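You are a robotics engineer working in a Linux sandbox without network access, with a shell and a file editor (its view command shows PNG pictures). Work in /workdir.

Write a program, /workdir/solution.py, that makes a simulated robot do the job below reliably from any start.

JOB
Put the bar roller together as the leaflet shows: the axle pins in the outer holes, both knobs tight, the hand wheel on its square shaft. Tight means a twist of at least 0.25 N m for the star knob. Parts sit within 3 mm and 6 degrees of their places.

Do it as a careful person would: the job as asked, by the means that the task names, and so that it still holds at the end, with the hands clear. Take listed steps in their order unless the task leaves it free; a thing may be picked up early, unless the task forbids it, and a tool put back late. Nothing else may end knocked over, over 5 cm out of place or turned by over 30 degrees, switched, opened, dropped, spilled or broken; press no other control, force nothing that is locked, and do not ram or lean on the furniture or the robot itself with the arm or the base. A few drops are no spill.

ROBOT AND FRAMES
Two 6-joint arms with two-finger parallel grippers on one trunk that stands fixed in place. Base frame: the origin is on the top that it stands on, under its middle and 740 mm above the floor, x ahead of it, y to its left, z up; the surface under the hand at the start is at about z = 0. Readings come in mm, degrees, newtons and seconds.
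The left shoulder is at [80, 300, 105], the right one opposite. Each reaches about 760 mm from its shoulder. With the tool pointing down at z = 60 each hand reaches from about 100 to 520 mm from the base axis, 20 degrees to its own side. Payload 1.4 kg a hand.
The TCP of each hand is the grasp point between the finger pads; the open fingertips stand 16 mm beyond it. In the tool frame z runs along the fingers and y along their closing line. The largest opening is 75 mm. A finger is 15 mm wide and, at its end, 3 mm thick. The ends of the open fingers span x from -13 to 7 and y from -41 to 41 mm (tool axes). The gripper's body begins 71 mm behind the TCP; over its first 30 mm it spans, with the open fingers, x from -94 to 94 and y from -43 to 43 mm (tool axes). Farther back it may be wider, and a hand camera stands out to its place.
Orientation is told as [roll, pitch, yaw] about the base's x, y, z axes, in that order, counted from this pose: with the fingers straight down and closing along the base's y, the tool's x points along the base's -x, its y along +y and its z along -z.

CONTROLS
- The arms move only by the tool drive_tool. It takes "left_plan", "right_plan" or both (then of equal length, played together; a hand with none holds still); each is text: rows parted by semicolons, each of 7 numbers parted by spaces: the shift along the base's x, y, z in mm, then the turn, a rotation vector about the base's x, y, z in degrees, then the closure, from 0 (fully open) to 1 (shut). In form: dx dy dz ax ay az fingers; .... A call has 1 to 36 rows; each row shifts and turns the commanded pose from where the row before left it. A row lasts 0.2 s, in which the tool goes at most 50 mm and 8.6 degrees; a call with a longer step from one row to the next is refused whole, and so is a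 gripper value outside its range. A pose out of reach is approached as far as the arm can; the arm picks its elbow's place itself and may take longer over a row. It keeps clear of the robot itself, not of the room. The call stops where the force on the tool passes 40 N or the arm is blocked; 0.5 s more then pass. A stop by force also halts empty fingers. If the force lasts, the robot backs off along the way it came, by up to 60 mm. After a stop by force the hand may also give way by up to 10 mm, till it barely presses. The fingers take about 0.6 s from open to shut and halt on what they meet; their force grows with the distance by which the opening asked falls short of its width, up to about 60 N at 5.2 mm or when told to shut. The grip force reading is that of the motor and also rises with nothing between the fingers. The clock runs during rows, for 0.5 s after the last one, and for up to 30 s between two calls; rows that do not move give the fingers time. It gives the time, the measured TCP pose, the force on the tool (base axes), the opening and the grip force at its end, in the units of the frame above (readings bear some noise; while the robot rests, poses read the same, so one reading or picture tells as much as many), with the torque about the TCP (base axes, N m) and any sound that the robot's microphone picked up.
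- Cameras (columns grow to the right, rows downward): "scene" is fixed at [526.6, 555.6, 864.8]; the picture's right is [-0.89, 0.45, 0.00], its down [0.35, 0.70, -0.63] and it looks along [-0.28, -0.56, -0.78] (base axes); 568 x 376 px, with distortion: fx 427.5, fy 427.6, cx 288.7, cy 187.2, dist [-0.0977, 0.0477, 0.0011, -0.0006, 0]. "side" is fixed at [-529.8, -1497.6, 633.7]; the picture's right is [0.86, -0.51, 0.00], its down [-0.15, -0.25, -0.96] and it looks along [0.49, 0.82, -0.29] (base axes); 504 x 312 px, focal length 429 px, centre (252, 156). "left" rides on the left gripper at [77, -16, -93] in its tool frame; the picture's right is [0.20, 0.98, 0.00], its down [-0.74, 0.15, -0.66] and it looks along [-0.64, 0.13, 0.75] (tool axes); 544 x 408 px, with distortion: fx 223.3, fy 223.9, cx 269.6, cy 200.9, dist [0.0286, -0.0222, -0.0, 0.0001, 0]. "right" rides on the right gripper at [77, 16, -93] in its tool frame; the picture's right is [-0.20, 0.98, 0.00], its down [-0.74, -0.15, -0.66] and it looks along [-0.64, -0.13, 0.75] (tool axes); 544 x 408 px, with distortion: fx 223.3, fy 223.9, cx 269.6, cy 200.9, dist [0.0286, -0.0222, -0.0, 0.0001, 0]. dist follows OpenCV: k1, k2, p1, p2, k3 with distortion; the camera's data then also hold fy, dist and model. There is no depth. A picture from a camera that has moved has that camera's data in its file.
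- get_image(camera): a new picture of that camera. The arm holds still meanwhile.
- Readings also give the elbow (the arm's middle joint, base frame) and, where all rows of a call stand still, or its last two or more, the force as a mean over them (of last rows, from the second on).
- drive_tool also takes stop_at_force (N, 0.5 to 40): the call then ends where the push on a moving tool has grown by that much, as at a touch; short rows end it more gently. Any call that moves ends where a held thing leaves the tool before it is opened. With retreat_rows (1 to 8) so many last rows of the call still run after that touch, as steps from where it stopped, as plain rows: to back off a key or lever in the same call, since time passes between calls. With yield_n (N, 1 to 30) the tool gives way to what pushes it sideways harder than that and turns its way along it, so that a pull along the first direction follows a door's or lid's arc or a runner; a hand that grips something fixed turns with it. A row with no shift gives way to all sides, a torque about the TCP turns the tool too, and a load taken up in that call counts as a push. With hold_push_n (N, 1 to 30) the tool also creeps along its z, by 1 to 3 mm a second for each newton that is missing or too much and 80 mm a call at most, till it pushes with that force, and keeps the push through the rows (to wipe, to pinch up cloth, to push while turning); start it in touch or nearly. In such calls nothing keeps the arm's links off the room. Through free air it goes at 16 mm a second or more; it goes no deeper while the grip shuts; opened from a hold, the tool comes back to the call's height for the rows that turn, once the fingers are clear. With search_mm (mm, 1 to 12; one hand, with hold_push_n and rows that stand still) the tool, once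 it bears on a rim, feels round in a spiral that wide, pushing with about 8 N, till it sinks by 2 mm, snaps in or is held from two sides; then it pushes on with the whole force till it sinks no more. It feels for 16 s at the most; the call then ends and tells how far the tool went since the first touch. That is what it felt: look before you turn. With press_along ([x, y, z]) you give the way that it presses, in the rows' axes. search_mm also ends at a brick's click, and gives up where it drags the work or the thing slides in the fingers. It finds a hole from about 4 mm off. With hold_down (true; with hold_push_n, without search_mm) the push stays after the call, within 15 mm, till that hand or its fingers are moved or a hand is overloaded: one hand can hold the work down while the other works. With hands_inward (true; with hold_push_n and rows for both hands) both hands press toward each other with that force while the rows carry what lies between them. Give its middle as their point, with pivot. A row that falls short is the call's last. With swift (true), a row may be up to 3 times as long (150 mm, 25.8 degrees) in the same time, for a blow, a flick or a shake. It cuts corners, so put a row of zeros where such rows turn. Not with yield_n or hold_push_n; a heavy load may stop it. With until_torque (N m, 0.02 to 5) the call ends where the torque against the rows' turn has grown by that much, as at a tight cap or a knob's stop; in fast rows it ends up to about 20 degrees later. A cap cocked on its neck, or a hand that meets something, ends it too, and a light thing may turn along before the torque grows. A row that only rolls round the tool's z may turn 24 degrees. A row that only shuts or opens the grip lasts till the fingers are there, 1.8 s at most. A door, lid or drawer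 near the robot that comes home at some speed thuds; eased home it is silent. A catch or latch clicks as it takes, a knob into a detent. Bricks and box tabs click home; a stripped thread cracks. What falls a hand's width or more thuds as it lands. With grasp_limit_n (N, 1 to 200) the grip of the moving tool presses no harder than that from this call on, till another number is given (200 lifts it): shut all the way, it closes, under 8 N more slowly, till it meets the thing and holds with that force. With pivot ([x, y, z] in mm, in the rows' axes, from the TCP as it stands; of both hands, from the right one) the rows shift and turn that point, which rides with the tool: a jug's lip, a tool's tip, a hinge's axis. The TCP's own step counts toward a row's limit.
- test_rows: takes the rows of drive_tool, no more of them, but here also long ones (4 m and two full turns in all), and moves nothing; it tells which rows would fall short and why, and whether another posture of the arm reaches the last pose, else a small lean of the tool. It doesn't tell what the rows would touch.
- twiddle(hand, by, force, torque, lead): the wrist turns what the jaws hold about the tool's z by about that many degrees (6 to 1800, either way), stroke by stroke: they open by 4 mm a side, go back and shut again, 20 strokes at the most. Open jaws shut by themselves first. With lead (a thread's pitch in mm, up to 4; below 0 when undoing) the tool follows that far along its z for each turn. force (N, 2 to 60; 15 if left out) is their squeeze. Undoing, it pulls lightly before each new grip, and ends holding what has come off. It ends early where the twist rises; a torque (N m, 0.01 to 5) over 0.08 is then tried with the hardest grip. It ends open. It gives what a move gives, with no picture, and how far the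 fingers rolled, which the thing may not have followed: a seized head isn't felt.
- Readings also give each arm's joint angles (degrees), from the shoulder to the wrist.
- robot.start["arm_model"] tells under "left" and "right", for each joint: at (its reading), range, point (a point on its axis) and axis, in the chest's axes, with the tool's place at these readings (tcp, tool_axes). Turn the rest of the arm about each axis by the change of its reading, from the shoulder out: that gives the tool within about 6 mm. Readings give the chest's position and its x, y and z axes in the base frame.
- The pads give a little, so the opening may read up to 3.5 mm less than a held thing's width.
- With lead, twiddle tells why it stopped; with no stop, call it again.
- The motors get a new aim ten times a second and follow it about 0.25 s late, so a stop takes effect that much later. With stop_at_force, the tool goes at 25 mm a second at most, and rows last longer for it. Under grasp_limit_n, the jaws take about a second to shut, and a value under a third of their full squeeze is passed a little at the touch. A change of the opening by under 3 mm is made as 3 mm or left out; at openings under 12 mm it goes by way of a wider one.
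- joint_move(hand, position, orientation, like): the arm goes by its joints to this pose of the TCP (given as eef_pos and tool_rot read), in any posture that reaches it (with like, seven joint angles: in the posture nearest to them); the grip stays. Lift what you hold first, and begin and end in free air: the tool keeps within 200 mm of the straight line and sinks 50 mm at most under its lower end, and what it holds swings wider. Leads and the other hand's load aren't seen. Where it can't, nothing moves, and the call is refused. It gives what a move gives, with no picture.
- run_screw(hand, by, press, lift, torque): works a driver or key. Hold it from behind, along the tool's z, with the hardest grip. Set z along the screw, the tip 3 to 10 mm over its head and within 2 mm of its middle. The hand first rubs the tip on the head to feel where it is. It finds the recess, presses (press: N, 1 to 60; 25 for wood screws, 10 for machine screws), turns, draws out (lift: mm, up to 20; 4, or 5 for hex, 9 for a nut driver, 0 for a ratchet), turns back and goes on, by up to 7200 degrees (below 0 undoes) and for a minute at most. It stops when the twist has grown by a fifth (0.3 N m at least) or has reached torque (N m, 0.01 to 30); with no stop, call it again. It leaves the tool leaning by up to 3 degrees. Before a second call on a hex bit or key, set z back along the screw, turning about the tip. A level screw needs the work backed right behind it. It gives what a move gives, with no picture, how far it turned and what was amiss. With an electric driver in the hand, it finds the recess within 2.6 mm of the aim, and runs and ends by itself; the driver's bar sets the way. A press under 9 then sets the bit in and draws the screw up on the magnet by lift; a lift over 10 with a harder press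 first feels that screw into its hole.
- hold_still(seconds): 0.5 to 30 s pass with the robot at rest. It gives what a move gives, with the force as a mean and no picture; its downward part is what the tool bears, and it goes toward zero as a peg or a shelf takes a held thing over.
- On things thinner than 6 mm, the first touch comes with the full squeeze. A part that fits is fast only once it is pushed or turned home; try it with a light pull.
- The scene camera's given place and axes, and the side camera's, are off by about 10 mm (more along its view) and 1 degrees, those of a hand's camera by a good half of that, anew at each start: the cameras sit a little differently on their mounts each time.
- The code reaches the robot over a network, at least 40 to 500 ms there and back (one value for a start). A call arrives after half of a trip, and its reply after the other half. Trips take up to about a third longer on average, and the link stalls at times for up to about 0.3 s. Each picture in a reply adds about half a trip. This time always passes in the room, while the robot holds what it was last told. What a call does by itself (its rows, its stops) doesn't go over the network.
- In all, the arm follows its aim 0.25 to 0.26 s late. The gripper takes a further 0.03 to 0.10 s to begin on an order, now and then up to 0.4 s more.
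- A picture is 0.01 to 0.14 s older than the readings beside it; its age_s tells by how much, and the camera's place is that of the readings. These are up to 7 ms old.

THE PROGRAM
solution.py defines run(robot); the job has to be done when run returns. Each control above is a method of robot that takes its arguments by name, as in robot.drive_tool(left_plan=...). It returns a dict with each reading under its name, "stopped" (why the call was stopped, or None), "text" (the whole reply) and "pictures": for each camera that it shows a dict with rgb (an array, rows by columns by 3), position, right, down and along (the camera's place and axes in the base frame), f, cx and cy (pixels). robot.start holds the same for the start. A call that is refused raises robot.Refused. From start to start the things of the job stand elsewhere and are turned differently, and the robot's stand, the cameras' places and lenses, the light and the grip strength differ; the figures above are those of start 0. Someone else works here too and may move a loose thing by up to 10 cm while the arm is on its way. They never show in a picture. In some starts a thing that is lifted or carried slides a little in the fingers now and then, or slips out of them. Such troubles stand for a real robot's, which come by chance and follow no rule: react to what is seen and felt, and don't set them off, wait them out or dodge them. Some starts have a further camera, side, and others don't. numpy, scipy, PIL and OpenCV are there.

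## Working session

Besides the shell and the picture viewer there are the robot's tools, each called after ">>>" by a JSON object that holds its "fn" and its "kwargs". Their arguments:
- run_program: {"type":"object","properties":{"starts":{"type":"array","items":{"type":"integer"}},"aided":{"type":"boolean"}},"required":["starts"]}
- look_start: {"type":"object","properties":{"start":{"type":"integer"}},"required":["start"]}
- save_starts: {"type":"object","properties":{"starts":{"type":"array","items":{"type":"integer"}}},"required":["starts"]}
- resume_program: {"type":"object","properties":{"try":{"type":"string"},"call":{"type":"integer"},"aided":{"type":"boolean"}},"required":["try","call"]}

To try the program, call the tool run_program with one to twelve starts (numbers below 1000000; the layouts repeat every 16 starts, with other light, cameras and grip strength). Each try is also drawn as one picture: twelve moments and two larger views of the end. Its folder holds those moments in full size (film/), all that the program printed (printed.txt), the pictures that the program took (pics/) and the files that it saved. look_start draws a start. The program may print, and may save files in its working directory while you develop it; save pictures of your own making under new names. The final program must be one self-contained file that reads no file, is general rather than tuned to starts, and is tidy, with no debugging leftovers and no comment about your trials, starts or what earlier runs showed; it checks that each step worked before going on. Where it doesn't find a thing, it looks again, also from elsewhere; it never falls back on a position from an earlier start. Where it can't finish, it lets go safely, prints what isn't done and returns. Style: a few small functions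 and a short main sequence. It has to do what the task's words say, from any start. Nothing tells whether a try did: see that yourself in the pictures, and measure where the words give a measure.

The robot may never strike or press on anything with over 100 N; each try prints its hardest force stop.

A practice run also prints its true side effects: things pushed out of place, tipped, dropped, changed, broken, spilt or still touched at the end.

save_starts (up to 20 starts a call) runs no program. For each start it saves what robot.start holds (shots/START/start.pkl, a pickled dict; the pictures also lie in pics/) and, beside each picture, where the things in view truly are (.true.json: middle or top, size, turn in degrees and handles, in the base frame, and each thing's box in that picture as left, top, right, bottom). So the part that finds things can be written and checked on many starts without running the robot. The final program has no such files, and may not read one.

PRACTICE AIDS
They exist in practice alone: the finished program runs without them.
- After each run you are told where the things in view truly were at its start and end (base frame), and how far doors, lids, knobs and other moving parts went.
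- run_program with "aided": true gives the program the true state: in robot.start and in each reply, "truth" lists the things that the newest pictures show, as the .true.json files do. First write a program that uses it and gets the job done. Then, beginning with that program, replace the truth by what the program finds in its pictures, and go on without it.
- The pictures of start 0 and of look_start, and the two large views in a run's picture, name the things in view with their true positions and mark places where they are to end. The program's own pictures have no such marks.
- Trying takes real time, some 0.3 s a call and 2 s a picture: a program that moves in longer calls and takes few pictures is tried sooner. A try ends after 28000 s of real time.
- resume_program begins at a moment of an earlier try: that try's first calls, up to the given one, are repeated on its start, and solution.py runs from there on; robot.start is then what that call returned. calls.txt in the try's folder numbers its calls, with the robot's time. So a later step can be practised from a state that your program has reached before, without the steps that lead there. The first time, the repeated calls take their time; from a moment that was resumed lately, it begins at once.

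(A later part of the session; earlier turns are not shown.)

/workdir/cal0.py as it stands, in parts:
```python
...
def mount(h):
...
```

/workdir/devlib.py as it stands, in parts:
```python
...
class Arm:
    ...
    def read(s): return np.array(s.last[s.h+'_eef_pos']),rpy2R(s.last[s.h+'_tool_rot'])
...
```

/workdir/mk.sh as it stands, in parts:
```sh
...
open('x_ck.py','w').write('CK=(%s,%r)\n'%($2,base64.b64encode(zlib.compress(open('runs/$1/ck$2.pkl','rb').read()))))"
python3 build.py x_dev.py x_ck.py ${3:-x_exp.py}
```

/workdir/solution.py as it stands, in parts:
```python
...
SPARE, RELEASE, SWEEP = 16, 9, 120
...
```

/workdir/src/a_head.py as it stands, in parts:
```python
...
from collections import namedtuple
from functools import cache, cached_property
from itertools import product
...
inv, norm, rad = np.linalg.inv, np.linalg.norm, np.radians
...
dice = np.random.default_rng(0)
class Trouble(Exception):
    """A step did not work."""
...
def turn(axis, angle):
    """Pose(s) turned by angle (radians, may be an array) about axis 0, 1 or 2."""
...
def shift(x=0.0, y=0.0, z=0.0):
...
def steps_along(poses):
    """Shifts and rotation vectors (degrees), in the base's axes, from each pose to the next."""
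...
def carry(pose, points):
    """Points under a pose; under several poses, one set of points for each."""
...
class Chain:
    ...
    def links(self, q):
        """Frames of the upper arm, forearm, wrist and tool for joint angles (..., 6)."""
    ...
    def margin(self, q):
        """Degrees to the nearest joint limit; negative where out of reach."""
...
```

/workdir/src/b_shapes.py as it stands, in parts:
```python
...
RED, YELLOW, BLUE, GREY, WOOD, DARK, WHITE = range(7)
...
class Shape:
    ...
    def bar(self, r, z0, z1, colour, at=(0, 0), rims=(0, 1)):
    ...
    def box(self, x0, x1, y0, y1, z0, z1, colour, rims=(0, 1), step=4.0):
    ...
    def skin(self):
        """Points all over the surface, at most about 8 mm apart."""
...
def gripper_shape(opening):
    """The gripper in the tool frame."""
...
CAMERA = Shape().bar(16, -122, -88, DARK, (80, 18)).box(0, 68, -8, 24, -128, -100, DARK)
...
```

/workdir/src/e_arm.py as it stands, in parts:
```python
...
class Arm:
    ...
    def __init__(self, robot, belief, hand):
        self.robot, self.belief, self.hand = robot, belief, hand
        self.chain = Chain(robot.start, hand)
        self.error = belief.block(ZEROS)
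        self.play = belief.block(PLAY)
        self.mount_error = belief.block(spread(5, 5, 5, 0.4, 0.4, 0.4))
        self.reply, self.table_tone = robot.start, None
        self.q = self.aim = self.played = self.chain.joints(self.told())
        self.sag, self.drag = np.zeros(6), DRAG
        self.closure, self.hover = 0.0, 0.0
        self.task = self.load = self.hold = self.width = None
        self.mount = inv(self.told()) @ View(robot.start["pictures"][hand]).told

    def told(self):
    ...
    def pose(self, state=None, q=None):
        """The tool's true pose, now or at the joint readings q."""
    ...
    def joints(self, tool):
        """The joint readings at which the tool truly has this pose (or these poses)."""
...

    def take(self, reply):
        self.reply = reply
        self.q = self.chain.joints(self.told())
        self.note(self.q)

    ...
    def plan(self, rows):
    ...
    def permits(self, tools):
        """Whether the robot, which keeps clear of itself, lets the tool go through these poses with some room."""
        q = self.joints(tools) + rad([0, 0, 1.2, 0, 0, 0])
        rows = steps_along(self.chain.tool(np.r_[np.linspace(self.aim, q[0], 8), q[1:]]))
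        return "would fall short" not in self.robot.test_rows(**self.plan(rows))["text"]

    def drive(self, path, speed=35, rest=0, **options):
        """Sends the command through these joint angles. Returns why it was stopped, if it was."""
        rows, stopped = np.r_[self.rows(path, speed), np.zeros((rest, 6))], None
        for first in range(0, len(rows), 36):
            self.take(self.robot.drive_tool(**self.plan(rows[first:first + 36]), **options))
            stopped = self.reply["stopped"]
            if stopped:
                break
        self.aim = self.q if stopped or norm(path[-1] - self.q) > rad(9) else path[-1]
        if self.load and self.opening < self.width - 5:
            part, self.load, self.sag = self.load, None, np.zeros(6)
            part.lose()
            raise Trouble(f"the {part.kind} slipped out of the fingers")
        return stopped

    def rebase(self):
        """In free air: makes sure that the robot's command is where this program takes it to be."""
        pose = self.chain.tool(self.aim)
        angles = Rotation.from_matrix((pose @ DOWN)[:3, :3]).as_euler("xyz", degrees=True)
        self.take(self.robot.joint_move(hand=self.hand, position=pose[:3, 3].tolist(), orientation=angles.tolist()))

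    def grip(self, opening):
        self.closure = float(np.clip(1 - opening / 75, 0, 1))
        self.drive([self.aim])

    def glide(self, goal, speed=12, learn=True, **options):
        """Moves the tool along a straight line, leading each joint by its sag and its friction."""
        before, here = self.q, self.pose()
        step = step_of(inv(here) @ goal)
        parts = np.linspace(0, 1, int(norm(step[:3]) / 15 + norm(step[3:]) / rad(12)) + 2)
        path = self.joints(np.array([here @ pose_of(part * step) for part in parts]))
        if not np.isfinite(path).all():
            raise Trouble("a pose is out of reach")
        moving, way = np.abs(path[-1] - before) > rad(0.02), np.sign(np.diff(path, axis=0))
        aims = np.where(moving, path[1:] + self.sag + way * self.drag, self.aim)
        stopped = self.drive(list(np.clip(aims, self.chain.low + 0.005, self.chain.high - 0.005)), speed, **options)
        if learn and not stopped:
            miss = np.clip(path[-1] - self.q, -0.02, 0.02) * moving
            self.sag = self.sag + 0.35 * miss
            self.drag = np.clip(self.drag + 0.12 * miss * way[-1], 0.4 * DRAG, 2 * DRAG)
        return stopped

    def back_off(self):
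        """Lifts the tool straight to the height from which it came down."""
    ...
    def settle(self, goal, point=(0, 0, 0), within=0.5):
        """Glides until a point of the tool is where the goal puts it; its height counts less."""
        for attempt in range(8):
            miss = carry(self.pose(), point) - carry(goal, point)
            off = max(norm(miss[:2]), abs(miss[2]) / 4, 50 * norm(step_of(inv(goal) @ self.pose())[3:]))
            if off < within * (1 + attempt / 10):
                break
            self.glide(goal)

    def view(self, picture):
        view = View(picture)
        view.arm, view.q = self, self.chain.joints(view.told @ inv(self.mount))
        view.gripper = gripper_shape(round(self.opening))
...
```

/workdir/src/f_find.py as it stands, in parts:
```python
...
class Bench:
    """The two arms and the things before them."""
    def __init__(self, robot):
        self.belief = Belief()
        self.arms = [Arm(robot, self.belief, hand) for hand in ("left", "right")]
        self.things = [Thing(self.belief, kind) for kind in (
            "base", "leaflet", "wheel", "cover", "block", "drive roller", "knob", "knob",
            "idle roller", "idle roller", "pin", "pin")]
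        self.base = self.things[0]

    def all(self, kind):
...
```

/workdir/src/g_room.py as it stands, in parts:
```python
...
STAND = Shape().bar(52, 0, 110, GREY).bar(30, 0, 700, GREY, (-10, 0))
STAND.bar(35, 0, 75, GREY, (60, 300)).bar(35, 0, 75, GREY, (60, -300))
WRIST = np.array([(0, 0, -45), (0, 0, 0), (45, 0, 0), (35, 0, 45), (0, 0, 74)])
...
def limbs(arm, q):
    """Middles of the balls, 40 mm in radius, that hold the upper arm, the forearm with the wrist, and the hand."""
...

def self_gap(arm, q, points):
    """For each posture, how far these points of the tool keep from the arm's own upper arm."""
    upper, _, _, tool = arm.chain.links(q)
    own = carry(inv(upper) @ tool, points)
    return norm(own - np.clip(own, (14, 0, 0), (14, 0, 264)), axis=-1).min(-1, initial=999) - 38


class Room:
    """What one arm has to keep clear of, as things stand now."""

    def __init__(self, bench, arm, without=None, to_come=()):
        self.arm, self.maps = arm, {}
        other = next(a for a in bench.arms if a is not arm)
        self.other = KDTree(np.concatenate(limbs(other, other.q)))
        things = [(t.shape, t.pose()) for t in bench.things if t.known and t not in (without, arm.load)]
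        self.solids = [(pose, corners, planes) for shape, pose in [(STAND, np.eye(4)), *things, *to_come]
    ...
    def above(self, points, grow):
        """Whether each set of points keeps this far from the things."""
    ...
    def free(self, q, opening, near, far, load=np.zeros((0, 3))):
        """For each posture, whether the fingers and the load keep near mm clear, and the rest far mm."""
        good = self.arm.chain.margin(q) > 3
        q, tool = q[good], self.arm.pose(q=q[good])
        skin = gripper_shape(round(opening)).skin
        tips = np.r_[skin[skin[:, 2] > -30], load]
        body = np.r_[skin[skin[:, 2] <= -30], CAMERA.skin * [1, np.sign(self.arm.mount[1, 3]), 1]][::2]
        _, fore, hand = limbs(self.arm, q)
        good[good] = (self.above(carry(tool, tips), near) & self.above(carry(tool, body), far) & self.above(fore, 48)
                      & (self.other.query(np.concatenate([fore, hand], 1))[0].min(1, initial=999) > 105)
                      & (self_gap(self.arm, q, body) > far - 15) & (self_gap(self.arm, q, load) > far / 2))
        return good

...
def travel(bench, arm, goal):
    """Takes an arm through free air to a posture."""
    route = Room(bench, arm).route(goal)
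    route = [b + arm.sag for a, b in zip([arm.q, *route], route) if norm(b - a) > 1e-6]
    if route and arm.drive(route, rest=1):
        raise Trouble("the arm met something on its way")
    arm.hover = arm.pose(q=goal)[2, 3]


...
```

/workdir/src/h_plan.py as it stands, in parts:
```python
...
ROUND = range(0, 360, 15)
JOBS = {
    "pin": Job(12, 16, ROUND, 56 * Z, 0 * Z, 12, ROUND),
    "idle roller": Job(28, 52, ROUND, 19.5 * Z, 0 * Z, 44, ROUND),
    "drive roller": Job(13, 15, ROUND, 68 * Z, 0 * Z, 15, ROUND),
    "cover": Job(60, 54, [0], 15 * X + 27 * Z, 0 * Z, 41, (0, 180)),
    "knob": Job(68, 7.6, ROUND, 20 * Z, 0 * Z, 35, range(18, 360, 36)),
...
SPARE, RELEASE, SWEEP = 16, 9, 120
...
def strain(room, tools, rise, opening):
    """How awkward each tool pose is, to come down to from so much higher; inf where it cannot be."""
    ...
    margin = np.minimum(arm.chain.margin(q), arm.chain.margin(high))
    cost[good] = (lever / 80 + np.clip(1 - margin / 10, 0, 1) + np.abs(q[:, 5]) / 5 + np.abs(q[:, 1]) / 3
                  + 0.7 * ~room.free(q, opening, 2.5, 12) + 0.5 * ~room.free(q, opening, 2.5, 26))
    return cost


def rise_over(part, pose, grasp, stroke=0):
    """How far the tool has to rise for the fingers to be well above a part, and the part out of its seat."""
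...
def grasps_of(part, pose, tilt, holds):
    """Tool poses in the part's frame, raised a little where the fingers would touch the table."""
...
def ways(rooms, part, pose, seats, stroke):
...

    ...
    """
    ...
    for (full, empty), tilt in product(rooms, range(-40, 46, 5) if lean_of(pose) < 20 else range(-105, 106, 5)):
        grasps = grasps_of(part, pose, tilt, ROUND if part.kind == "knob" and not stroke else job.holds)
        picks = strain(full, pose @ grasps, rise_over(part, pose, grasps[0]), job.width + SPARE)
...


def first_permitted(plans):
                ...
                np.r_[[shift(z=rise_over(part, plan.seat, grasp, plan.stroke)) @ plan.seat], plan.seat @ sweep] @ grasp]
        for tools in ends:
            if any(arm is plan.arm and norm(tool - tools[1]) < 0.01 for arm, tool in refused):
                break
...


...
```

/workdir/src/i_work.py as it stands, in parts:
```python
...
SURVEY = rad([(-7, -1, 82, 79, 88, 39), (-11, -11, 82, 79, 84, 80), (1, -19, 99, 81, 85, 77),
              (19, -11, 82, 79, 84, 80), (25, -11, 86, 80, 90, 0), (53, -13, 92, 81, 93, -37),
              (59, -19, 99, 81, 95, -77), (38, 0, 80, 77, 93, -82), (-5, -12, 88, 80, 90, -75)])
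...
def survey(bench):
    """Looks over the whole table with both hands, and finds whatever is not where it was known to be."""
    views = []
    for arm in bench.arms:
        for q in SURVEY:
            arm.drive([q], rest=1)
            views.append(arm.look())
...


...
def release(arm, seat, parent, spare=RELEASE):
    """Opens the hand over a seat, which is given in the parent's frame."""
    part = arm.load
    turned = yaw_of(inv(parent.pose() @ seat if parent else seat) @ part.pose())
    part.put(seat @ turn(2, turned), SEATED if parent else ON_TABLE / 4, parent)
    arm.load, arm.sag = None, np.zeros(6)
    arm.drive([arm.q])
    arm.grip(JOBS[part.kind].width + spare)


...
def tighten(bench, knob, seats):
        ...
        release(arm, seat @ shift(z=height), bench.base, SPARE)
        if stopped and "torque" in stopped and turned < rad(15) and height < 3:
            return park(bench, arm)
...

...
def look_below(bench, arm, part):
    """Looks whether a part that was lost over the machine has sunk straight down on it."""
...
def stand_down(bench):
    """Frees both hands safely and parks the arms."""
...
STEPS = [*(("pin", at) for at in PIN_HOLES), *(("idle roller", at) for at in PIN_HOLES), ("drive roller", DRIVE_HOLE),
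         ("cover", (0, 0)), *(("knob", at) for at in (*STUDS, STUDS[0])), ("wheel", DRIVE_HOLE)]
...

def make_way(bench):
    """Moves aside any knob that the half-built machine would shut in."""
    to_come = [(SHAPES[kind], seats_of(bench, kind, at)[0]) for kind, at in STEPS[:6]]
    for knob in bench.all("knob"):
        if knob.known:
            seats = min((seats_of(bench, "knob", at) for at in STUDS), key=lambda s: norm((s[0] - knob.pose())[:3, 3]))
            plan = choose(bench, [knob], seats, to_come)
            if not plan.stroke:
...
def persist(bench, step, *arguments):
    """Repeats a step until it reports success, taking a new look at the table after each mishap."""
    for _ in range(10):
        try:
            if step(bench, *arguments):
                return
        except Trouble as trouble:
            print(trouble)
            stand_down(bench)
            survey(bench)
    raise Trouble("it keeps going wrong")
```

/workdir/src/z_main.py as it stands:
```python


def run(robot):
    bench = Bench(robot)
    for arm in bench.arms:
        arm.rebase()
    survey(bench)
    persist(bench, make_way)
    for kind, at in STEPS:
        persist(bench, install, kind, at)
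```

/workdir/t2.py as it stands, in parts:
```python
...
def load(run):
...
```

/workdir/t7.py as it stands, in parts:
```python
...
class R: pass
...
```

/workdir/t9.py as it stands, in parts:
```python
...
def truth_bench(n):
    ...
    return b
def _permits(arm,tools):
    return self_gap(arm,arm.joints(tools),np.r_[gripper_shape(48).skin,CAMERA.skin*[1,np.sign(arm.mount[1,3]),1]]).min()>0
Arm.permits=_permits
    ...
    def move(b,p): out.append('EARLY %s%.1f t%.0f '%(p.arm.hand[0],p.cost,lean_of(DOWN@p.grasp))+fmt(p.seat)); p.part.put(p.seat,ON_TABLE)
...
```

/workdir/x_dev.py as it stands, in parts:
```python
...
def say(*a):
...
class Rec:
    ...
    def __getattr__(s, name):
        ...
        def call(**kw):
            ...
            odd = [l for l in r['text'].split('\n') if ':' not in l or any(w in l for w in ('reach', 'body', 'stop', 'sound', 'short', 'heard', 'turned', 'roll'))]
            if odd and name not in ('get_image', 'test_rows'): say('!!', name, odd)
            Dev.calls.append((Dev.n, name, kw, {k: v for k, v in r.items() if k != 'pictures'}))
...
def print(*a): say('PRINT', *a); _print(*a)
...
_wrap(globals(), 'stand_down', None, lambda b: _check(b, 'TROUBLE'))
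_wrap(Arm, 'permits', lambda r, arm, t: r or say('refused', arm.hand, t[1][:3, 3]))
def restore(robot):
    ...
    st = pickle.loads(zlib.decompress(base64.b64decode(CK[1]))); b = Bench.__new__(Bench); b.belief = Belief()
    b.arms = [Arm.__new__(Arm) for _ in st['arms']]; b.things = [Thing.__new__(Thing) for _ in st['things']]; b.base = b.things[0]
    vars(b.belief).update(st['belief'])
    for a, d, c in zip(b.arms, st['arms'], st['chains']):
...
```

```bash
cd /workdir && cp -r src old/src_021 && python3 - <<'EOF'
import re
def sub(f,a,b):
    s=open('src/'+f).read(); assert s.count(a)==1,(f,a,s.count(a)); open('src/'+f,'w').write(s.replace(a,b))
# room
sub('g_room.py',"STAND.bar(35, 0, 75, GREY, (60, 300)).bar(35, 0, 75, GREY, (60, -300))","STAND.box(16, 104, 192, 408, 0, 67, GREY).box(16, 104, -408, -192, 0, 67, GREY)")
sub('g_room.py',"""    return norm(own - np.clip(own, (14, 0, 0), (14, 0, 264)), axis=-1).min(-1, initial=999) - 38""",
"""    radius = np.interp(own[..., 2], (20, 60), (43, 29))
    return (norm(own - np.clip(own, (4, 0, 0), (4, 0, 264)), axis=-1) - radius).min(-1)""")
sub('g_room.py',"& (self_gap(self.arm, q, body) > far - 15) & (self_gap(self.arm, q, load) > far / 2))","& (self_gap(self.arm, q, np.r_[tips, body]) > far / 2))")
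sub('g_room.py',"""    if route and arm.drive(route, rest=1):
        raise Trouble("the arm met something on its way")
""","""    if route:
        arm.drive(route, rest=1)
""")
# arm
sub('e_arm.py','''        """Sends the command through these joint angles. Returns why it was stopped, if it was."""
        rows, stopped = np.r_[self.rows(path, speed), np.zeros((rest, 6))], None
        for first in range(0, len(rows), 36):
            self.take(self.robot.drive_tool(**self.plan(rows[first:first + 36]), **options))
            stopped = self.reply["stopped"]
            if stopped:
                break
        self.aim = self.q if stopped or norm(path[-1] - self.q) > rad(9) else path[-1]
''','''        """Sends the command through these joint angles. Tells whether a rising torque ended the move."""
        rows, stopped = np.r_[self.rows(path, speed), np.zeros((rest, 6))], None
        for first in range(0, len(rows), 36):
            self.take(self.robot.drive_tool(**self.plan(rows[first:first + 36]), **options))
            stopped = self.reply["stopped"] or "out of reach" in self.reply["text"] and "it can go no farther"
            if stopped:
                break
        self.aim = self.q if stopped or norm(path[-1] - self.q) > rad(9) else path[-1]
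''')
sub('e_arm.py','''            raise Trouble(f"the {part.kind} slipped out of the fingers")
        return stopped
''','''            raise Trouble(f"the {part.kind} slipped out of the fingers")
        if stopped and "torque" not in stopped:
            self.sag, self.hover = np.zeros(6), max(self.hover, self.pose()[2, 3] + 25)
            raise Trouble(f"the {self.hand} arm was stopped: {stopped}")
        return bool(stopped)
''')
sub('e_arm.py','''        self.closure = float(np.clip(1 - opening / 75, 0, 1))
        self.drive([self.aim])''','''        before, self.closure = self.closure, float(np.clip(1 - opening / 75, 0, 1))
        if self.closure != before:
            self.drive([self.aim])''')
sub('e_arm.py',"self.sag = self.sag + 0.35 * miss","self.sag = np.clip(self.sag + 0.35 * miss, -rad(2), rad(2))")
sub('e_arm.py','''                break
            self.glide(goal)
''','''                return
            self.glide(goal)
        if off > within + 3:
            raise Trouble(f"the {self.hand} hand does not get to its place")
''')
sub('e_arm.py',"        self.task = self.load = self.hold = self.width = None\n","        self.task = self.load = self.hold = self.width = None\n        self.mishaps = []\n")
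# plan
sub('h_plan.py',"""+ 0.5 * ~room.free(q, opening, 2.5, 26))""","""+ 0.5 * ~room.free(q, opening, 2.5, 26)
                  + sum(1.5 * np.exp(-norm(q - posture, axis=1) / rad(25)) for posture in arm.mishaps))""")
sub('h_plan.py',"""        for tools in ends:
""","""        plan.arm.grip(JOBS[part.kind].width + SPARE)
        for tools in ends:
""")
# work
sub('i_work.py','if stopped and "torque" in stopped and turned','if stopped and turned')
sub('i_work.py',"""        part = arm.load
        if arm.task and not arm.task.known:
            look_below(bench, arm, arm.task)
""","""        part = arm.load
        if arm.task:
            arm.mishaps.append(arm.q)
            if not arm.task.known:
                look_below(bench, arm, arm.task)
""")
sub('i_work.py',"""    for _ in range(10):
        try:
            if step(bench, *arguments):
                return
        except Trouble as trouble:
            print(trouble)
            stand_down(bench)
            survey(bench)
    raise Trouble("it keeps going wrong")
""","""    shaken = False
    for _ in range(12):
        try:
            if shaken:
                stand_down(bench)
                survey(bench)
                shaken = False
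            if step(bench, *arguments):
                return
        except Trouble as trouble:
            print(trouble)
            shaken = True
    raise Trouble("it keeps going wrong")
""")
EOF
grep -h -o "stopped in row.*" runs/021_start5/log.txt | cut -c1-200 | sort | uniq -c | sort -rn | head -5; python3 -c "
import pickle
v,f,c=pickle.load(open('runs/021_start5/log.pkl','rb'))
print({r['stopped'] for n,name,kw,r in c if 'stopped' in r})"
sed -i 's/^def _permits(arm,tools):/Arm.grip=lambda *a:None\ndef _permits(arm,tools):/' t9.py; cat S.py | head -20; python3 t9.py 1 8
```

```text
      1 stopped in row 4 (left hand): the torque grew by the amount asked; the commanded pose is now the measured one']
      1 stopped in row 3 (right hand): the torque grew by the amount asked; the commanded pose is now the measured one']
      1 stopped in row 3 (left hand): the torque grew by the amount asked; the commanded pose is now the measured one']
{None, 'stopped in row 3 (left hand): the torque grew by the amount asked; the commanded pose is now the measured one', 'stopped in row 3 (right hand): the torque grew by the amount asked; the commanded pose is now the measured one', 'stopped in row 4 (left hand): the torque grew by the amount asked; the commanded pose is now the measured one'}
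import glob as _g, pickle
for _f in sorted(_g.glob('/workdir/src/*.py')): exec(compile(open(_f).read(),_f,'exec'))
from mont import mont
np.set_printoptions(precision=2,suppress=True,linewidth=170)
def show(view,items,scale=3,pad=25,crop=True,gam=1):
    im=cv2.resize(view.rgb[:,:,::-1],None,fx=scale,fy=scale,interpolation=cv2.INTER_CUBIC); allq=[]
    if gam!=1: im=(255*(im/255.)**gam).astype(np.uint8)
    for k,it in enumerate(items):
        shape,pose=it[:2]; bl=it[2] if len(it)>2 else ()
        m=view.edge_marks(shape,pose,bl,3)
        if m is None: continue
        allq.append(m[1])
        for u in m[1]: cv2.circle(im,tuple(np.int32(np.rint((u+.5)*scale-.5))),1 if scale>2 else 0,[(0,255,0),(255,0,255),(0,255,255),(255,255,0)][k%4],-1)
    if crop and allq:
        q=np.vstack(allq); lo=np.clip(q.min(0)*scale-pad,0,None).astype(int); hi=(q.max(0)*scale+pad).astype(int); im=im[lo[1]:hi[1],lo[0]:hi[0]]
    return im
def readpose(rd,h):
    T=shift(*rd[h+'_eef_pos']); T[:3,:3]=Rotation.from_euler('xyz',rd[h+'_tool_rot'],degrees=True).as_matrix()@DOWN[:3,:3]; return T
def survey(n): return pickle.load(open(f'/workdir/runs/00{7 if n<8 else 8}_start{n}/log.pkl','rb'))
def truths(n):Traceback (most recent call last):
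  File "/workdir/t9.py", line 24, in <module>
    import S; S.move=move; make_way(b)
                           ~~~~~~~~^^^
  File "/workdir/src/i_work.py", line 301, in make_way
    plan = choose(bench, [knob], seats, to_come)
  File "/workdir/src/h_plan.py", line 128, in choose
    raise Trouble(f"the {parts[0].kind} cannot be reached")
S.Trouble: the knob cannot be reached
```

```bash
cd /workdir && cat > t18.py <<'EOF'
from t9 import *
def box(p,lo,hi):
    d=np.maximum(np.float32(lo)-p,p-np.float32(hi)); return np.sqrt((np.maximum(d,0)**2).sum(-1))+np.minimum(d.max(-1),0)
for n in map(int,sys.argv[1:]):
  b=truth_bench(n)
  for part in b.things[2:]:
    if part.kind=='block': continue
    for arm in b.arms:
      p=part.pose()[:2,3]
      if norm(p-arm.chain.foot[:2])>165: continue
      job=JOBS[part.kind]; body=np.r_[gripper_shape(job.width+SPARE).skin,CAMERA.skin*[1,np.sign(arm.mount[1,3]),1]]; R=[]; room=Room(b,arm)
      for tilt in range(-60,61,5):
        holds=list(ROUND if part.kind=='knob' else job.holds); G=grasps_of(part,part.pose(),tilt,holds)
        for h,g in zip(holds,G):
          rise=rise_over(part,part.pose(),g); T=np.array([shift(z=z)@part.pose()@g for z in (0,rise)]); q=arm.joints(T)
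          if arm.chain.margin(q).min()<1: continue
          sg=self_gap(arm,q,body); fg=box(carry(T,body)-arm.chain.foot*[1,1,0],(-36,-100,-50),(36,100,60)).min(1)-8
          R.append((min(*sg,*fg),tilt,h,np.degrees(q[0]).round(),sg.round(),fg.round(),arm.chain.margin(q).min().round(),room.free(q,job.width+SPARE,2.5,7)))
      print(n,part.kind,p,arm.hand)
      for r in sorted(R,key=lambda r:-r[0])[:int(os.environ.get('K',5))]: print('   ',*r[1:])
EOF
python3 t18.py 1 8; K=1 python3 t18.py 0 2 3 4 5 6 7 9 10 11 12 13 14 15
```

```text
1 cover [  94.41 -461.04] right
    -15 0 [-84.   9. 123.  63.  88.   9.] [56. 61.] [57. 57.] 17.0 [ True  True]
    -20 0 [-84.  13. 120.  67.  87.   8.] [65. 62.] [56. 56.] 13.0 [ True  True]
    -25 0 [-84.  18. 117.  70.  86.   8.] [67. 63.] [55. 55.] 10.0 [ True  True]
    -30 0 [-85.  23. 113.  74.  86.   7.] [69. 63.] [54. 54.] 7.0 [ True  True]
    -35 0 [-85.  27. 110.  77.  85.   7.] [69. 62.] [53. 53.] 4.0 [ True  True]
1 knob [  44. -167.] right
    -20 165 [ 96.   6. 131.  63.  89.   2.] [14. 24.] [13. 13.] 16.0 [False False]
    -25 165 [ 96.  11. 128.  66.  89.   1.] [23. 27.] [12. 12.] 13.0 [False False]
    -30 165 [ 96.  16. 125.  69.  89.   1.] [32. 30.] [11. 11.] 11.0 [False False]
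    -35 165 [ 95.  21. 123.  72.  89.   1.] [36. 32.] [11. 11.] 8.0 [False False]
    -15 150 [ 90.  -0. 135.  60.  87.  11.] [16. 30.] [10. 10.] 18.0 [False False]
1 knob [ 142. -246.] right
    -40 285 [ 15.  18. 132.  70.  82.  10.] [28. 28.] [23. 23.] 9.0 [False False]
    -35 285 [ 15.  12. 134.  68.  82.  11.] [23. 27.] [24. 24.] 11.0 [False False]
    -45 285 [ 14.  23. 129.  72.  81.   9.] [31. 28.] [23. 23.] 8.0 [False False]
    -50 285 [ 14.  28. 127.  74.  81.   8.] [33. 29.] [22. 22.] 6.0 [False False]
    -55 285 [ 14.  33. 125.  77.  80.   7.] [35. 28.] [22. 22.] 4.0 [False False]
8 knob [ 144. -330.] right
    -50 330 [-26.  28. 127.  75.  87.   2.] [18. 13.] [13. 13.] 5.0 [False False]
    -55 330 [-26.  33. 125.  77.  87.   2.] [21. 15.] [13. 13.] 4.0 [False False]
    -60 330 [-26.  38. 123.  79.  87.   2.] [24. 16.] [13. 13.] 2.0 [False False]
    -60 345 [-16.  38. 123.  79.  92.  -1.] [19. 11.] [18. 18.] 2.0 [False False]
    -45 330 [-26.  23. 130.  73.  88.   2.] [15. 11.] [14. 14.] 7.0 [False False]
0 knob [ 217. -253.] right
    -40 330 [ -6.  25. 120.  72.  73.  21.] [87. 82.] [86. 86.] 8.0 [False False]
0 pin [188. 198.] left
    -20 105 [ 25.   4. 122.  72.  83.  21.] [74. 76.] [74. 79.] 7.0 [ True  True]
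0 pin [202. 240.] left
    -40 150 [ -8.  14. 124.  77.  69.  27.] [70. 71.] [77. 82.] 2.0 [ True False]
3 knob [ 191. -230.] right
    -35 120 [  5.  18. 126.  68.  75.  22.] [75. 66.] [64. 64.] 12.0 [False  True]
4 knob [ 139. -174.] right
    -15 105 [ 47.   2. 133.  60.  85.  19.] [42. 55.] [38. 38.] 19.0 [ True  True]
5 knob [ 101. -169.] right
    -25 165 [ 71.  11. 127.  66.  89.   2.] [26. 30.] [19. 19.] 13.0 [ True  True]
7 knob [ 214. -263.] right
    -30 15 [ -4.  16. 124.  67.  78.  21.] [78. 76.] [86. 86.] 13.0 [False  True]
9 knob [ 160. -345.] right
    -40 120 [-35.  21. 127.  72.  85.   6.] [30. 27.] [27. 27.] 8.0 [False  True]
12 knob [ 179. -247.] right
    -40 345 [  1.  21. 126.  71.  77.  16.] [60. 53.] [52. 52.] 9.0 [False  True]
13 knob [ 214. -349.] right
    -30 180 [-34.  17. 123.  68.  79.  20.] [79. 76.] [78. 80.] 12.0 [ True  True]
13 idle roller [ 132. -181.] right
    -10 210 [ 47.  -6. 138.  57.  86.  23.] [34. 48.] [34. 34.] 21.0 [ True  True]
14 knob [ 148. -211.] right
    -20 180 [ 28.   0. 136.  62.  82.  21.] [37. 43.] [34. 34.] 17.0 [ True  True]
15 drive roller [ 168. -177.] right
    -10 255 [ 40.  -5. 125.  69.  86.  20.] [65. 73.] [61. 81.] 4.0 [ True  True]
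```

```bash
cd /workdir && cat >> t18.py <<'EOF'
EOF
python3 - <<'EOF'
s=open('t18.py').read()
s=s.replace("room.free(q,job.width+SPARE,2.5,7)))","q))")
s=s.replace("print('   ',*r[1:])","print('   ',*r[1:-1],why(room,r[-1],job.width+SPARE))")
s=s.replace("for n in map","""def why(room,q,opening):
    arm=room.arm; tool=arm.pose(q=q); skin=gripper_shape(opening).skin; tips=skin[skin[:,2]>-30]; body=np.r_[skin[skin[:,2]<=-30],CAMERA.skin*[1,np.sign(arm.mount[1,3]),1]]
    _,fore,hand=limbs(arm,q); out=[]
    for nm,p,g in (('tips',carry(tool,tips),2.5),('body',carry(tool,body),7),('fore',fore,48)):
        for k in (0,1):
            ok=room.above(p[k][:,None],g)
            if not ok.all(): out.append('%s%d %s'%(nm,k,p[k][~ok].mean(0).round()))
    return out
for n in map""")
open('t18.py','w').write(s)
EOF
python3 t18.py 1 8 | tail -18; K=2 python3 t18.py 0 9 12
```

```text
1 knob [  44. -167.] right
    -20 165 [ 96.   6. 131.  63.  89.   2.] [14. 24.] [13. 13.] 16.0 ['body0 [  4. -53.  59.]', 'body1 [  4. -53.  94.]', 'fore0 [ 35. -44. 184.]', 'fore1 [ 35. -44. 219.]']
    -25 165 [ 96.  11. 128.  66.  89.   1.] [23. 27.] [12. 12.] 13.0 ['body0 [  5. -50.  51.]', 'body1 [  5. -50.  86.]', 'fore0 [ 34. -38. 180.]', 'fore1 [ 34. -35. 204.]']
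    -30 165 [ 96.  16. 125.  69.  89.   1.] [32. 30.] [11. 11.] 11.0 ['body0 [  6. -49.  42.]', 'body1 [  6. -49.  77.]', 'fore0 [ 33. -25. 167.]', 'fore1 [ 34. -26. 202.]']
    -35 165 [ 95.  21. 123.  72.  89.   1.] [36. 32.] [11. 11.] 8.0 ['body0 [  7. -47.  31.]', 'body1 [  7. -47.  66.]', 'fore0 [ 33. -19. 166.]', 'fore1 [ 33. -14. 189.]']
    -15 150 [ 90.  -0. 135.  60.  87.  11.] [16. 30.] [10. 10.] 18.0 ['body0 [ 17. -49.  64.]', 'body1 [ 16. -49.  96.]', 'fore0 [ 60. -40. 158.]']
1 knob [ 142. -246.] right
    -40 285 [ 15.  18. 132.  70.  82.  10.] [28. 28.] [23. 23.] 9.0 ['tips0 [ 189. -235.   17.]', 'body0 [ 239. -235.   19.]', 'body1 [ 267. -255.   58.]', 'fore0 [ 285. -241.   98.]', 'fore1 [ 255. -248.  119.]']
    -35 285 [ 15.  12. 134.  68.  82.  11.] [23. 27.] [24. 24.] 11.0 ['tips0 [ 189. -235.   22.]', 'body0 [ 240. -232.   24.]', 'body1 [ 266. -256.   66.]', 'fore0 [ 279. -240.  100.]']
    -45 285 [ 14.  23. 129.  72.  81.   9.] [31. 28.] [23. 23.] 8.0 ['tips0 [ 187. -244.   13.]', 'body0 [ 237. -237.   13.]', 'body1 [ 255. -231.   37.]', 'fore0 [ 291. -241.   85.]', 'fore1 [ 260. -249.  109.]']
    -50 285 [ 14.  28. 127.  74.  81.   8.] [33. 29.] [22. 22.] 6.0 ['tips0 [ 186. -247.    9.]', 'body0 [ 235. -239.    9.]', 'body1 [ 250. -230.   29.]', 'fore0 [ 296. -241.   72.]', 'fore1 [ 264. -249.   99.]']
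    -55 285 [ 14.  33. 125.  77.  80.   7.] [35. 28.] [22. 22.] 4.0 ['tips0 [ 186. -255.    6.]', 'body0 [ 232. -240.    4.]', 'body1 [ 246. -234.   22.]', 'fore0 [ 300. -241.   58.]', 'fore1 [ 286. -245.  101.]']
8 knob [ 144. -330.] right
    -50 330 [-26.  28. 127.  75.  87.   2.] [18. 13.] [13. 13.] 5.0 ['body0 [ 230. -385.   -2.]', 'body1 [ 216. -442.   25.]']
    -55 330 [-26.  33. 125.  77.  87.   2.] [21. 15.] [13. 13.] 4.0 ['body0 [ 228. -380.   -7.]', 'body1 [ 221. -407.   10.]', 'fore0 [ 280. -406.   48.]']
    -60 330 [-26.  38. 123.  79.  87.   2.] [24. 16.] [13. 13.] 2.0 ['tips0 [ 180. -350.    1.]', 'body0 [ 224. -378.  -12.]', 'body1 [ 226. -391.    6.]', 'fore0 [ 282. -407.   34.]']
    -60 345 [-16.  38. 123.  79.  92.  -1.] [19. 11.] [18. 18.] 2.0 ['tips0 [ 184. -340.    1.]', 'body0 [ 235. -355.  -12.]', 'body1 [ 239. -365.    5.]', 'fore0 [ 297. -368.   34.]']
    -45 330 [-26.  23. 130.  73.  88.   2.] [15. 11.] [14. 14.] 7.0 ['body0 [ 231. -388.    2.]', 'body1 [ 219. -444.   34.]']
0 knob [ 217. -253.] right
    -40 330 [ -6.  25. 120.  72.  73.  21.] [87. 82.] [86. 86.] 8.0 ['body0 [ 303. -319.   11.]', 'body1 [ 290. -350.   35.]']
    -35 330 [ -5.  20. 122.  69.  75.  23.] [88. 81.] [87. 87.] 11.0 ['body0 [ 299. -332.   19.]']
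0 pin [188. 198.] left
    -20 105 [ 25.   4. 122.  72.  83.  21.] [74. 76.] [74. 79.] 7.0 []
    -15 105 [ 27.  -0. 124.  70.  84.  23.] [73. 77.] [75. 79.] 9.0 []
0 pin [202. 240.] left
    -40 150 [ -8.  14. 124.  77.  69.  27.] [70. 71.] [77. 82.] 2.0 []
    -25 135 [  2.   4. 125.  73.  78.  27.] [72. 70.] [80. 85.] 6.0 []
9 knob [ 160. -345.] right
    -40 120 [-35.  21. 127.  72.  85.   6.] [30. 27.] [27. 27.] 8.0 ['body0 [ 240. -420.    3.]']
    -45 120 [-35.  26. 125.  74.  84.   6.] [33. 29.] [26. 26.] 6.0 ['body0 [ 239. -417.   -0.]']
12 knob [ 179. -247.] right
    -40 345 [  1.  21. 126.  71.  77.  16.] [60. 53.] [52. 52.] 9.0 ['body0 [ 290. -270.    7.]']
    -35 345 [  2.  16. 129.  68.  78.  18.] [59. 52.] [53. 53.] 11.0 ['body0 [ 298. -244.   12.]']
```

```bash
cd /workdir && cat > t18.py <<'EOF'
from t9 import *
import S
S.STAND.solids=S.STAND.solids[:2]; sg0=S.self_gap; S.self_gap=lambda a,q,p:np.full(len(q),99)
def box(p,lo,hi):
    d=np.maximum(np.float32(lo)-p,p-np.float32(hi)); return np.sqrt((np.maximum(d,0)**2).sum(-1))+np.minimum(d.max(-1),0)
for n in map(int,sys.argv[1:]):
  b=truth_bench(n)
  for part in b.things[2:]:
    if part.kind=='block': continue
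    for arm in b.arms:
      p=part.pose()[:2,3]
      if norm(p-arm.chain.foot[:2])>150: continue
      print(n,part.kind,p,arm.hand)
      for side,up,dx,spare in ((0,0,0,16),(0,0,0,12),(0,5,0,16),(0,0,5,16),(0,0,-5,16),(10,0,0,16),(-10,0,0,16)):
        job=JOBS[part.kind]; op=job.width+spare; body=np.r_[gripper_shape(op).skin,CAMERA.skin*[1,np.sign(arm.mount[1,3]),1]]; R=[]; room=Room(b,arm)
        for tilt in range(-40,46,5):
          holds=np.array(range(0,360,5) if part.kind=='knob' else job.holds); G=shift(z=up)@grasps_of(part,part.pose(),tilt,holds)@turn(0,rad(side))@shift(dx)
          rise=rise_over(part,part.pose(),G[0]); T=[shift(z=z)@part.pose()@G for z in (0,rise)]; q=[arm.joints(t) for t in T]
          ok=room.free(q[0],op,2.5,7); ok[ok]=room.free(q[1][ok],op,7,10)
          for k in np.flatnonzero(ok):
            qq=np.array([q[0][k],q[1][k]]); sg=sg0(arm,qq,body); fg=box(carry(np.array([T[0][k],T[1][k]]),body)-arm.chain.foot*[1,1,0],(-36,-100,-50),(36,100,60)).min(1)-8
            R.append((min(*sg,*fg),tilt,holds[k],np.degrees(qq[0]).round(),sg.round(),fg.round()))
        for r in sorted(R,key=lambda r:-r[0])[:int(os.environ.get('K',1))]: print('   ',(side,up,dx,spare),*r[1:],sum(x[0]>3.5 for x in R))
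EOF
python3 t18.py 1 8 9 5 14 12
```

```text
1 knob [  44. -167.] right
    (0, 0, 0, 16) -10 130 [ 84.  -8. 139.  58.  86.  24.] [32. 46.] [3. 4.] 0
    (0, 0, 0, 12) -10 130 [ 84.  -8. 139.  58.  86.  24.] [32. 46.] [4. 5.] 2
    (0, 5, 0, 16) -10 130 [ 84.  -8. 138.  59.  86.  24.] [33. 47.] [4. 4.] 1
    (0, 0, 5, 16) -10 130 [ 84.  -9. 140.  58.  86.  25.] [30. 42.] [-1. -1.] 0
    (0, 0, -5, 16) -15 125 [ 80.  -2. 137.  59.  84.  25.] [43. 51.] [5. 5.] 4
1 knob [ 142. -246.] right
    (0, 0, 0, 16) -15 275 [ 14. -11. 144.  61.  84.  21.] [10. 16.] [25. 25.] 6
    (0, 0, 0, 12) -15 275 [ 14. -11. 144.  61.  84.  21.] [10. 16.] [25. 25.] 6
    (0, 5, 0, 16) -15 275 [ 14. -12. 143.  62.  84.  21.] [13. 15.] [25. 25.] 9
    (0, 0, 5, 16) -15 275 [ 15. -12. 145.  62.  84.  22.] [10. 11.] [20. 20.] 5
    (0, 0, -5, 16) -5 270 [ 15. -22. 148.  59.  88.  28.] [10.  9.] [30. 30.] 7
8 knob [ 144. -330.] right
    (0, 0, 0, 16) -25 305 [-39.  -1. 141.  64.  84.  14.] [ 8. 19.] [11. 11.] 6
    (0, 0, 0, 12) -25 300 [-41.  -1. 141.  64.  83.  16.] [12. 16.] [ 9. 12.] 10
    (0, 5, 0, 16) -25 305 [-39.  -1. 140.  66.  84.  14.] [10. 17.] [11. 11.] 10
    (0, 0, 5, 16) -25 305 [-38.  -2. 141.  65.  83.  14.] [ 8. 14.] [8. 8.] 6
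    (0, 0, -5, 16) -20 300 [-41.  -6. 143.  62.  84.  17.] [ 8. 17.] [ 8. 13.] 4
9 knob [ 160. -345.] right
    (0, 0, 0, 16) -35 115 [-37.  15. 130.  69.  84.   9.] [29. 29.] [26. 26.] 89
    (0, 0, 0, 12) -35 115 [-37.  15. 130.  69.  84.   9.] [29. 29.] [28. 28.] 93
    (0, 5, 0, 16) -35 115 [-37.  14. 130.  70.  84.   9.] [30. 29.] [26. 26.] 97
    (0, 0, 5, 16) -35 115 [-37.  14. 131.  69.  84.   9.] [26. 27.] [24. 24.] 76
    (0, 0, -5, 16) -20 105 [-41.  -1. 138.  62.  84.  16.] [20. 34.] [23. 29.] 52
5 knob [ 101. -169.] right
    (0, 0, 0, 16) -25 165 [ 71.  11. 127.  66.  89.   2.] [26. 30.] [19. 19.] 73
    (0, 0, 0, 12) -25 165 [ 71.  11. 127.  66.  89.   2.] [26. 30.] [19. 19.] 75
    (0, 5, 0, 16) -25 165 [ 71.  11. 127.  67.  89.   2.] [28. 30.] [19. 19.] 77
    (0, 0, 5, 16) -25 165 [ 71.  10. 128.  67.  89.   2.] [23. 27.] [16. 16.] 56
    (0, 0, -5, 16) -20 160 [ 69.   7. 130.  63.  88.   5.] [24. 33.] [21. 21.] 70
14 knob [ 148. -211.] right
    (0, 0, 0, 16) -15 175 [ 27.  -6. 140.  60.  83.  26.] [35. 36.] [35. 35.] 109
    (0, 0, 0, 12) -15 175 [ 27.  -6. 140.  60.  83.  26.] [35. 37.] [35. 35.] 133
    (0, 5, 0, 16) -15 175 [ 27.  -6. 139.  61.  83.  26.] [37. 36.] [35. 35.] 126
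    (0, 0, 5, 16) -15 180 [ 30.  -6. 140.  60.  84.  24.] [30. 36.] [30. 30.] 99
    (0, 0, -5, 16) -20 175 [ 25.   1. 137.  61.  82.  24.] [43. 44.] [38. 38.] 89
12 knob [ 179. -247.] right
    (0, 0, 0, 16) -30 350 [  5.  12. 130.  66.  80.  18.] [52. 53.] [56. 56.] 328
    (0, 0, 0, 12) -30 350 [  5.  12. 130.  66.  80.  18.] [52. 54.] [56. 56.] 347
    (0, 5, 0, 16) -35 350 [  4.  16. 127.  70.  79.  16.] [56. 52.] [55. 55.] 355
    (0, 0, 5, 16) -30 350 [  6.  11. 131.  67.  80.  18.] [50. 49.] [52. 52.] 285
    (0, 0, -5, 16) -20 345 [  5.   2. 135.  61.  82.  23.] [46. 50.] [60. 60.] 284
```

```bash
cd /workdir && cat > sub.py <<'EOF'
def sub(f,a,b):
    s=open('/workdir/src/'+f).read(); assert s.count(a)==1,(f,a,s.count(a)); open('/workdir/src/'+f,'w').write(s.replace(a,b))
EOF
python3 - <<'EOF'
from sub import sub
sub('g_room.py',"STAND.box(16, 104, 192, 408, 0, 67, GREY).box(16, 104, -408, -192, 0, 67, GREY)","STAND.box(24, 96, 200, 400, 0, 60, GREY).box(24, 96, -400, -200, 0, 60, GREY)")
sub('g_room.py','''def self_gap(arm, q, points):
    """For each posture, how far these points of the tool keep from the arm's own upper arm."""
    upper, _, _, tool = arm.chain.links(q)
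    own = carry(inv(upper) @ tool, points)
    radius = np.interp(own[..., 2], (20, 60), (43, 29))
    return (norm(own - np.clip(own, (4, 0, 0), (4, 0, 264)), axis=-1) - radius).min(-1)
''','''def self_gap(arm, q, points):
    """For each posture, how far these points of the tool keep from the arm's own upper arm and foot."""
    upper, _, _, tool = arm.chain.links(q + arm.belief.mean[arm.error])
    high, low = carry(inv(upper) @ tool, points), carry(tool, points) - arm.chain.foot * [1, 1, 0]
    beyond = lambda p, start, end: norm(p - np.clip(p, start, end), axis=-1)
    return np.minimum(beyond(high, (4, 0, 0), (4, 0, 264)) - np.interp(high[..., 2], (20, 60), (35, 21)),
                      beyond(low, (-36, -100, 0), (36, 100, 60))).min(-1)


def hand_skin(arm, opening):
    """Points on the ends of the fingers, and on the rest of the hand."""
    skin = gripper_shape(round(opening)).skin
    camera = CAMERA.skin * [1, np.sign(arm.mount[1, 3]), 1]
    return skin[skin[:, 2] > -30], np.r_[skin[skin[:, 2] <= -30], camera][::2]
''')
sub('g_room.py','''        skin = gripper_shape(round(opening)).skin
        tips = np.r_[skin[skin[:, 2] > -30], load]
        body = np.r_[skin[skin[:, 2] <= -30], CAMERA.skin * [1, np.sign(self.arm.mount[1, 3]), 1]][::2]
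        _, fore, hand = limbs(self.arm, q)
''','''        tips, body = hand_skin(self.arm, opening)
        tips, (_, fore, hand) = np.r_[tips, load], limbs(self.arm, q)
''')
sub('g_room.py',"np.r_[tips, body]) > far / 2))","np.r_[tips, body]) > far - 4))")
sub('g_room.py','''    route = Room(bench, arm).route(goal)
''','''    arm.goal = goal
    route = Room(bench, arm).route(goal)
''')
sub('e_arm.py',"self.q = self.aim = self.played =","self.q = self.aim = self.goal = self.played =")
sub('i_work.py',"arm.mishaps.append(arm.q)","arm.mishaps.append(arm.goal)")
sub('e_arm.py',"""        rows = steps_along(self.chain.tool(np.r_[np.linspace(self.aim, q[0], 8), q[1:]]))""","""        rows = steps_along(self.chain.tool(np.r_[np.linspace(self.aim, q[0] - rad([0, 10, 0, 0, 0, 0]), 8), q]))""")
sub('h_plan.py',"""    cost[good] = (lever""","""    gap = np.minimum(*(self_gap(arm, at, np.concatenate(hand_skin(arm, opening))) for at in (q, high)))
    cost[good] = (3 * np.exp(-gap / 12) + lever""")
sub('h_plan.py','ROUND if part.kind == "knob" and not stroke','range(0, 360, 5) if part.kind == "knob" and not stroke')
s=open('t9.py').read().replace("mount[1,3]),1]]).min()>0","mount[1,3]),1]]).min()>8"); open('t9.py','w').write(s)
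EOF
python3 t9.py 1 9 4 > o1 & python3 t9.py 8 5 14 > o2; wait; cat o1 o2
```

```text
1 EARLY r3.8 t5 (250,20,-90°) | EARLY r4.1 t0 (330,60,-135°) | pi r0.8 t10 r-4/5 | pi r3.3 t30 r-33/-85 | id r2.2 t15 r24/6 | id r5.4 t45 r-27/-70 RELAY(370,-300,-150°)7s | id r2.0 t10 r-14/32 | dr r1.5 t10 r-3/1 | co r1.7 t10 r13/33 | kn r0.6 t10 r22/-65 | kn r1.1 t10 r25/-27 | wh r0.4 t10 r-16/-14 22s
9 pi r0.8 t10 r0/6 | pi r0.8 t10 r5/-3 | id r1.7 t10 r7/6 | id r1.6 t10 r3/-3 | dr r1.6 t10 r7/6 | co r3.6 t0 r-19/-115 RELAY(275,100,0°)6s | co r1.7 t10 r58/23 | kn r0.8 t10 r23/-88 | kn r3.5 t5 r39/-6 | wh r2.2 t25 r-44/71 18s
4 EARLY r1.3 t10 (290,60,0°) | pi r1.2 t10 r62/-3 | pi r3.1 t30 r-24/87 | id r1.4 t10 r5/-3 | id l1.6 t10 r-3/-73 RELAY(170,-100,-90°)5s | id r1.6 t10 r1/-0 | dr r1.7 t10 r1/-5 | co r1.1 t15 r-40/-107 RELAY(330,-365,-90°)2s | co r1.5 t10 r70/27 | kn r0.8 t10 r3/-74 | kn r1.9 t10 r42/-19 | wh r0.6 t10 r-12/-19 20s
8 EARLY r5.5 t20 (210,-60,-150°) | pi r1.6 t15 r3/5 | pi r2.6 t25 r4/-85 | id r2.0 t10 r40/4 | id l1.3 t10 r82/5 RELAY(170,60,0°)2s | id r1.5 t10 r-2/-4 | dr r1.7 t105 r58/69 RELAY(370,-350,-90° L)16s | dr r6.0 t60 r42/80 RELAY(250,-140,-30°)8s | dr r1.5 t10 r-5/5 | co r3.4 t5 r-114/46 RELAY(290,-445,-90°)3s | co r1.4 t10 r52/22 | kn r0.9 t10 r-24/-81 | kn r1.7 t10 r-49/-21 | wh r0.7 t10 r-16/-24 42s
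5 EARLY r2.1 t10 (210,20,-60°) | pi l0.7 t10 r2/-5 | pi l1.3 t10 r-4/37 | id l1.6 t10 r6/9 | id l2.2 t10 r18/22 | dr r2.2 t15 r2/1 | co r1.0 t15 r-28/-101 RELAY(282,-207,-60°)2s | co r2.3 t20 r82/50 | kn l1.3 t10 r-50/52 | kn r2.1 t15 r87/-75 | wh r1.6 t15 r26/1 17s
14 pi l0.9 t10 r-1/6 | pi l2.5 t20 r82/0 | id r1.8 t10 r-12/3 | id r2.9 t20 r6/1 | dr r1.7 t10 r21/5 | co r1.0 t15 r-33/99 RELAY(183,-28,150°)1s | co r2.2 t20 r-84/39 | kn r2.0 t15 r25/-73 | kn r2.9 t10 r53/-31 | wh r1.2 t15 r24/-10 11s
```

```bash
cd /workdir && python3 - <<'EOF'
from sub import sub
sub('e_arm.py','''    def take(self, reply):
        self.reply = reply
''','''    def order(self, control, **arguments):
        """Moves the arm by one of the robot's controls, and takes in the readings."""
        try:
            self.reply = getattr(self.robot, control)(**arguments)
        except self.robot.Refused as refusal:
            raise Trouble(f"the robot refused a move: {refusal}") from None
''')
sub('e_arm.py','self.take(self.robot.drive_tool(**self.plan(rows[first:first + 36]), **options))','self.order("drive_tool", **self.plan(rows[first:first + 36]), **options)')
sub('e_arm.py','self.take(self.robot.joint_move(hand=self.hand, position=pose[:3, 3].tolist(), orientation=angles.tolist()))','self.order("joint_move", hand=self.hand, position=pose[:3, 3].tolist(), orientation=angles.tolist())')
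sub('f_find.py','''        self.base = self.things[0]
''','''        self.base, self.surveys = self.things[0], 0
''')
sub('i_work.py','''    views = []
    for arm in bench.arms:
        for q in SURVEY:
''','''    views, bench.surveys = [], bench.surveys + 1
    for arm in bench.arms:
        for q in SURVEY + (bench.surveys > 1) * rad([6, 0, 0, 0, 0, 15]) * dice.uniform(-1, 1, SURVEY.shape):
''')
sub('i_work.py','''def make_way(bench):
    """Moves aside any knob that the half-built machine would shut in."""
''','''def make_way(bench):
    """Finds the things, and moves aside any knob that the half-built machine would shut in."""
    if not bench.surveys:
        for arm in bench.arms:
            arm.rebase()
        survey(bench)
''')
open('src/z_main.py','w').write('''

def let_go(bench):
    """Leaves the hands empty and clear; with no way to a free spot, sets a held part down where it is."""
    with suppress(Trouble):
        return stand_down(bench)
    for arm in bench.arms:
        if arm.load:
            with suppress(Trouble):
                arm.glide(shift(z=-arm.load.pose()[2, 3]) @ arm.pose(), learn=False, stop_at_force=15)
            arm.load = None
            arm.grip(arm.opening + RELEASE)
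        with suppress(Trouble):
            arm.back_off()


def run(robot):
    bench, to_do = Bench(robot), list(STEPS)
    try:
        persist(bench, make_way)
        while to_do:
            persist(bench, install, *to_do[0])
            to_do.pop(0)
        print("The bar roller is put together.")
    except Trouble as trouble:
        print(f"Giving up, as {trouble}. Not done:", ", ".join(kind for kind, _ in to_do))
        let_go(bench)
''')
sub('a_head.py','from functools','from contextlib import suppress\nfrom functools')
s=open('x_dev.py').read()
s=s.replace("b.base = b.things[0]\n","b.base = b.things[0]; b.surveys = 1\n")
s=s.replace("lambda r, arm, t: r or say('refused', arm.hand, t[1][:3, 3])","lambda r, arm, t: r or say('refused', arm.hand, t[1][:3, 3], np.degrees(arm.joints(t[1])))")
s=s.replace("if odd and name not in","odd = [l for l in odd if not l.startswith('stops so far') and 'allow a turn' not in l]\n            if odd and name not in")
open('x_dev.py','w').write(s)
EOF
python3 build.py x_dev.py && python3 -m py_compile solution.py
```

```text
(no output)
```

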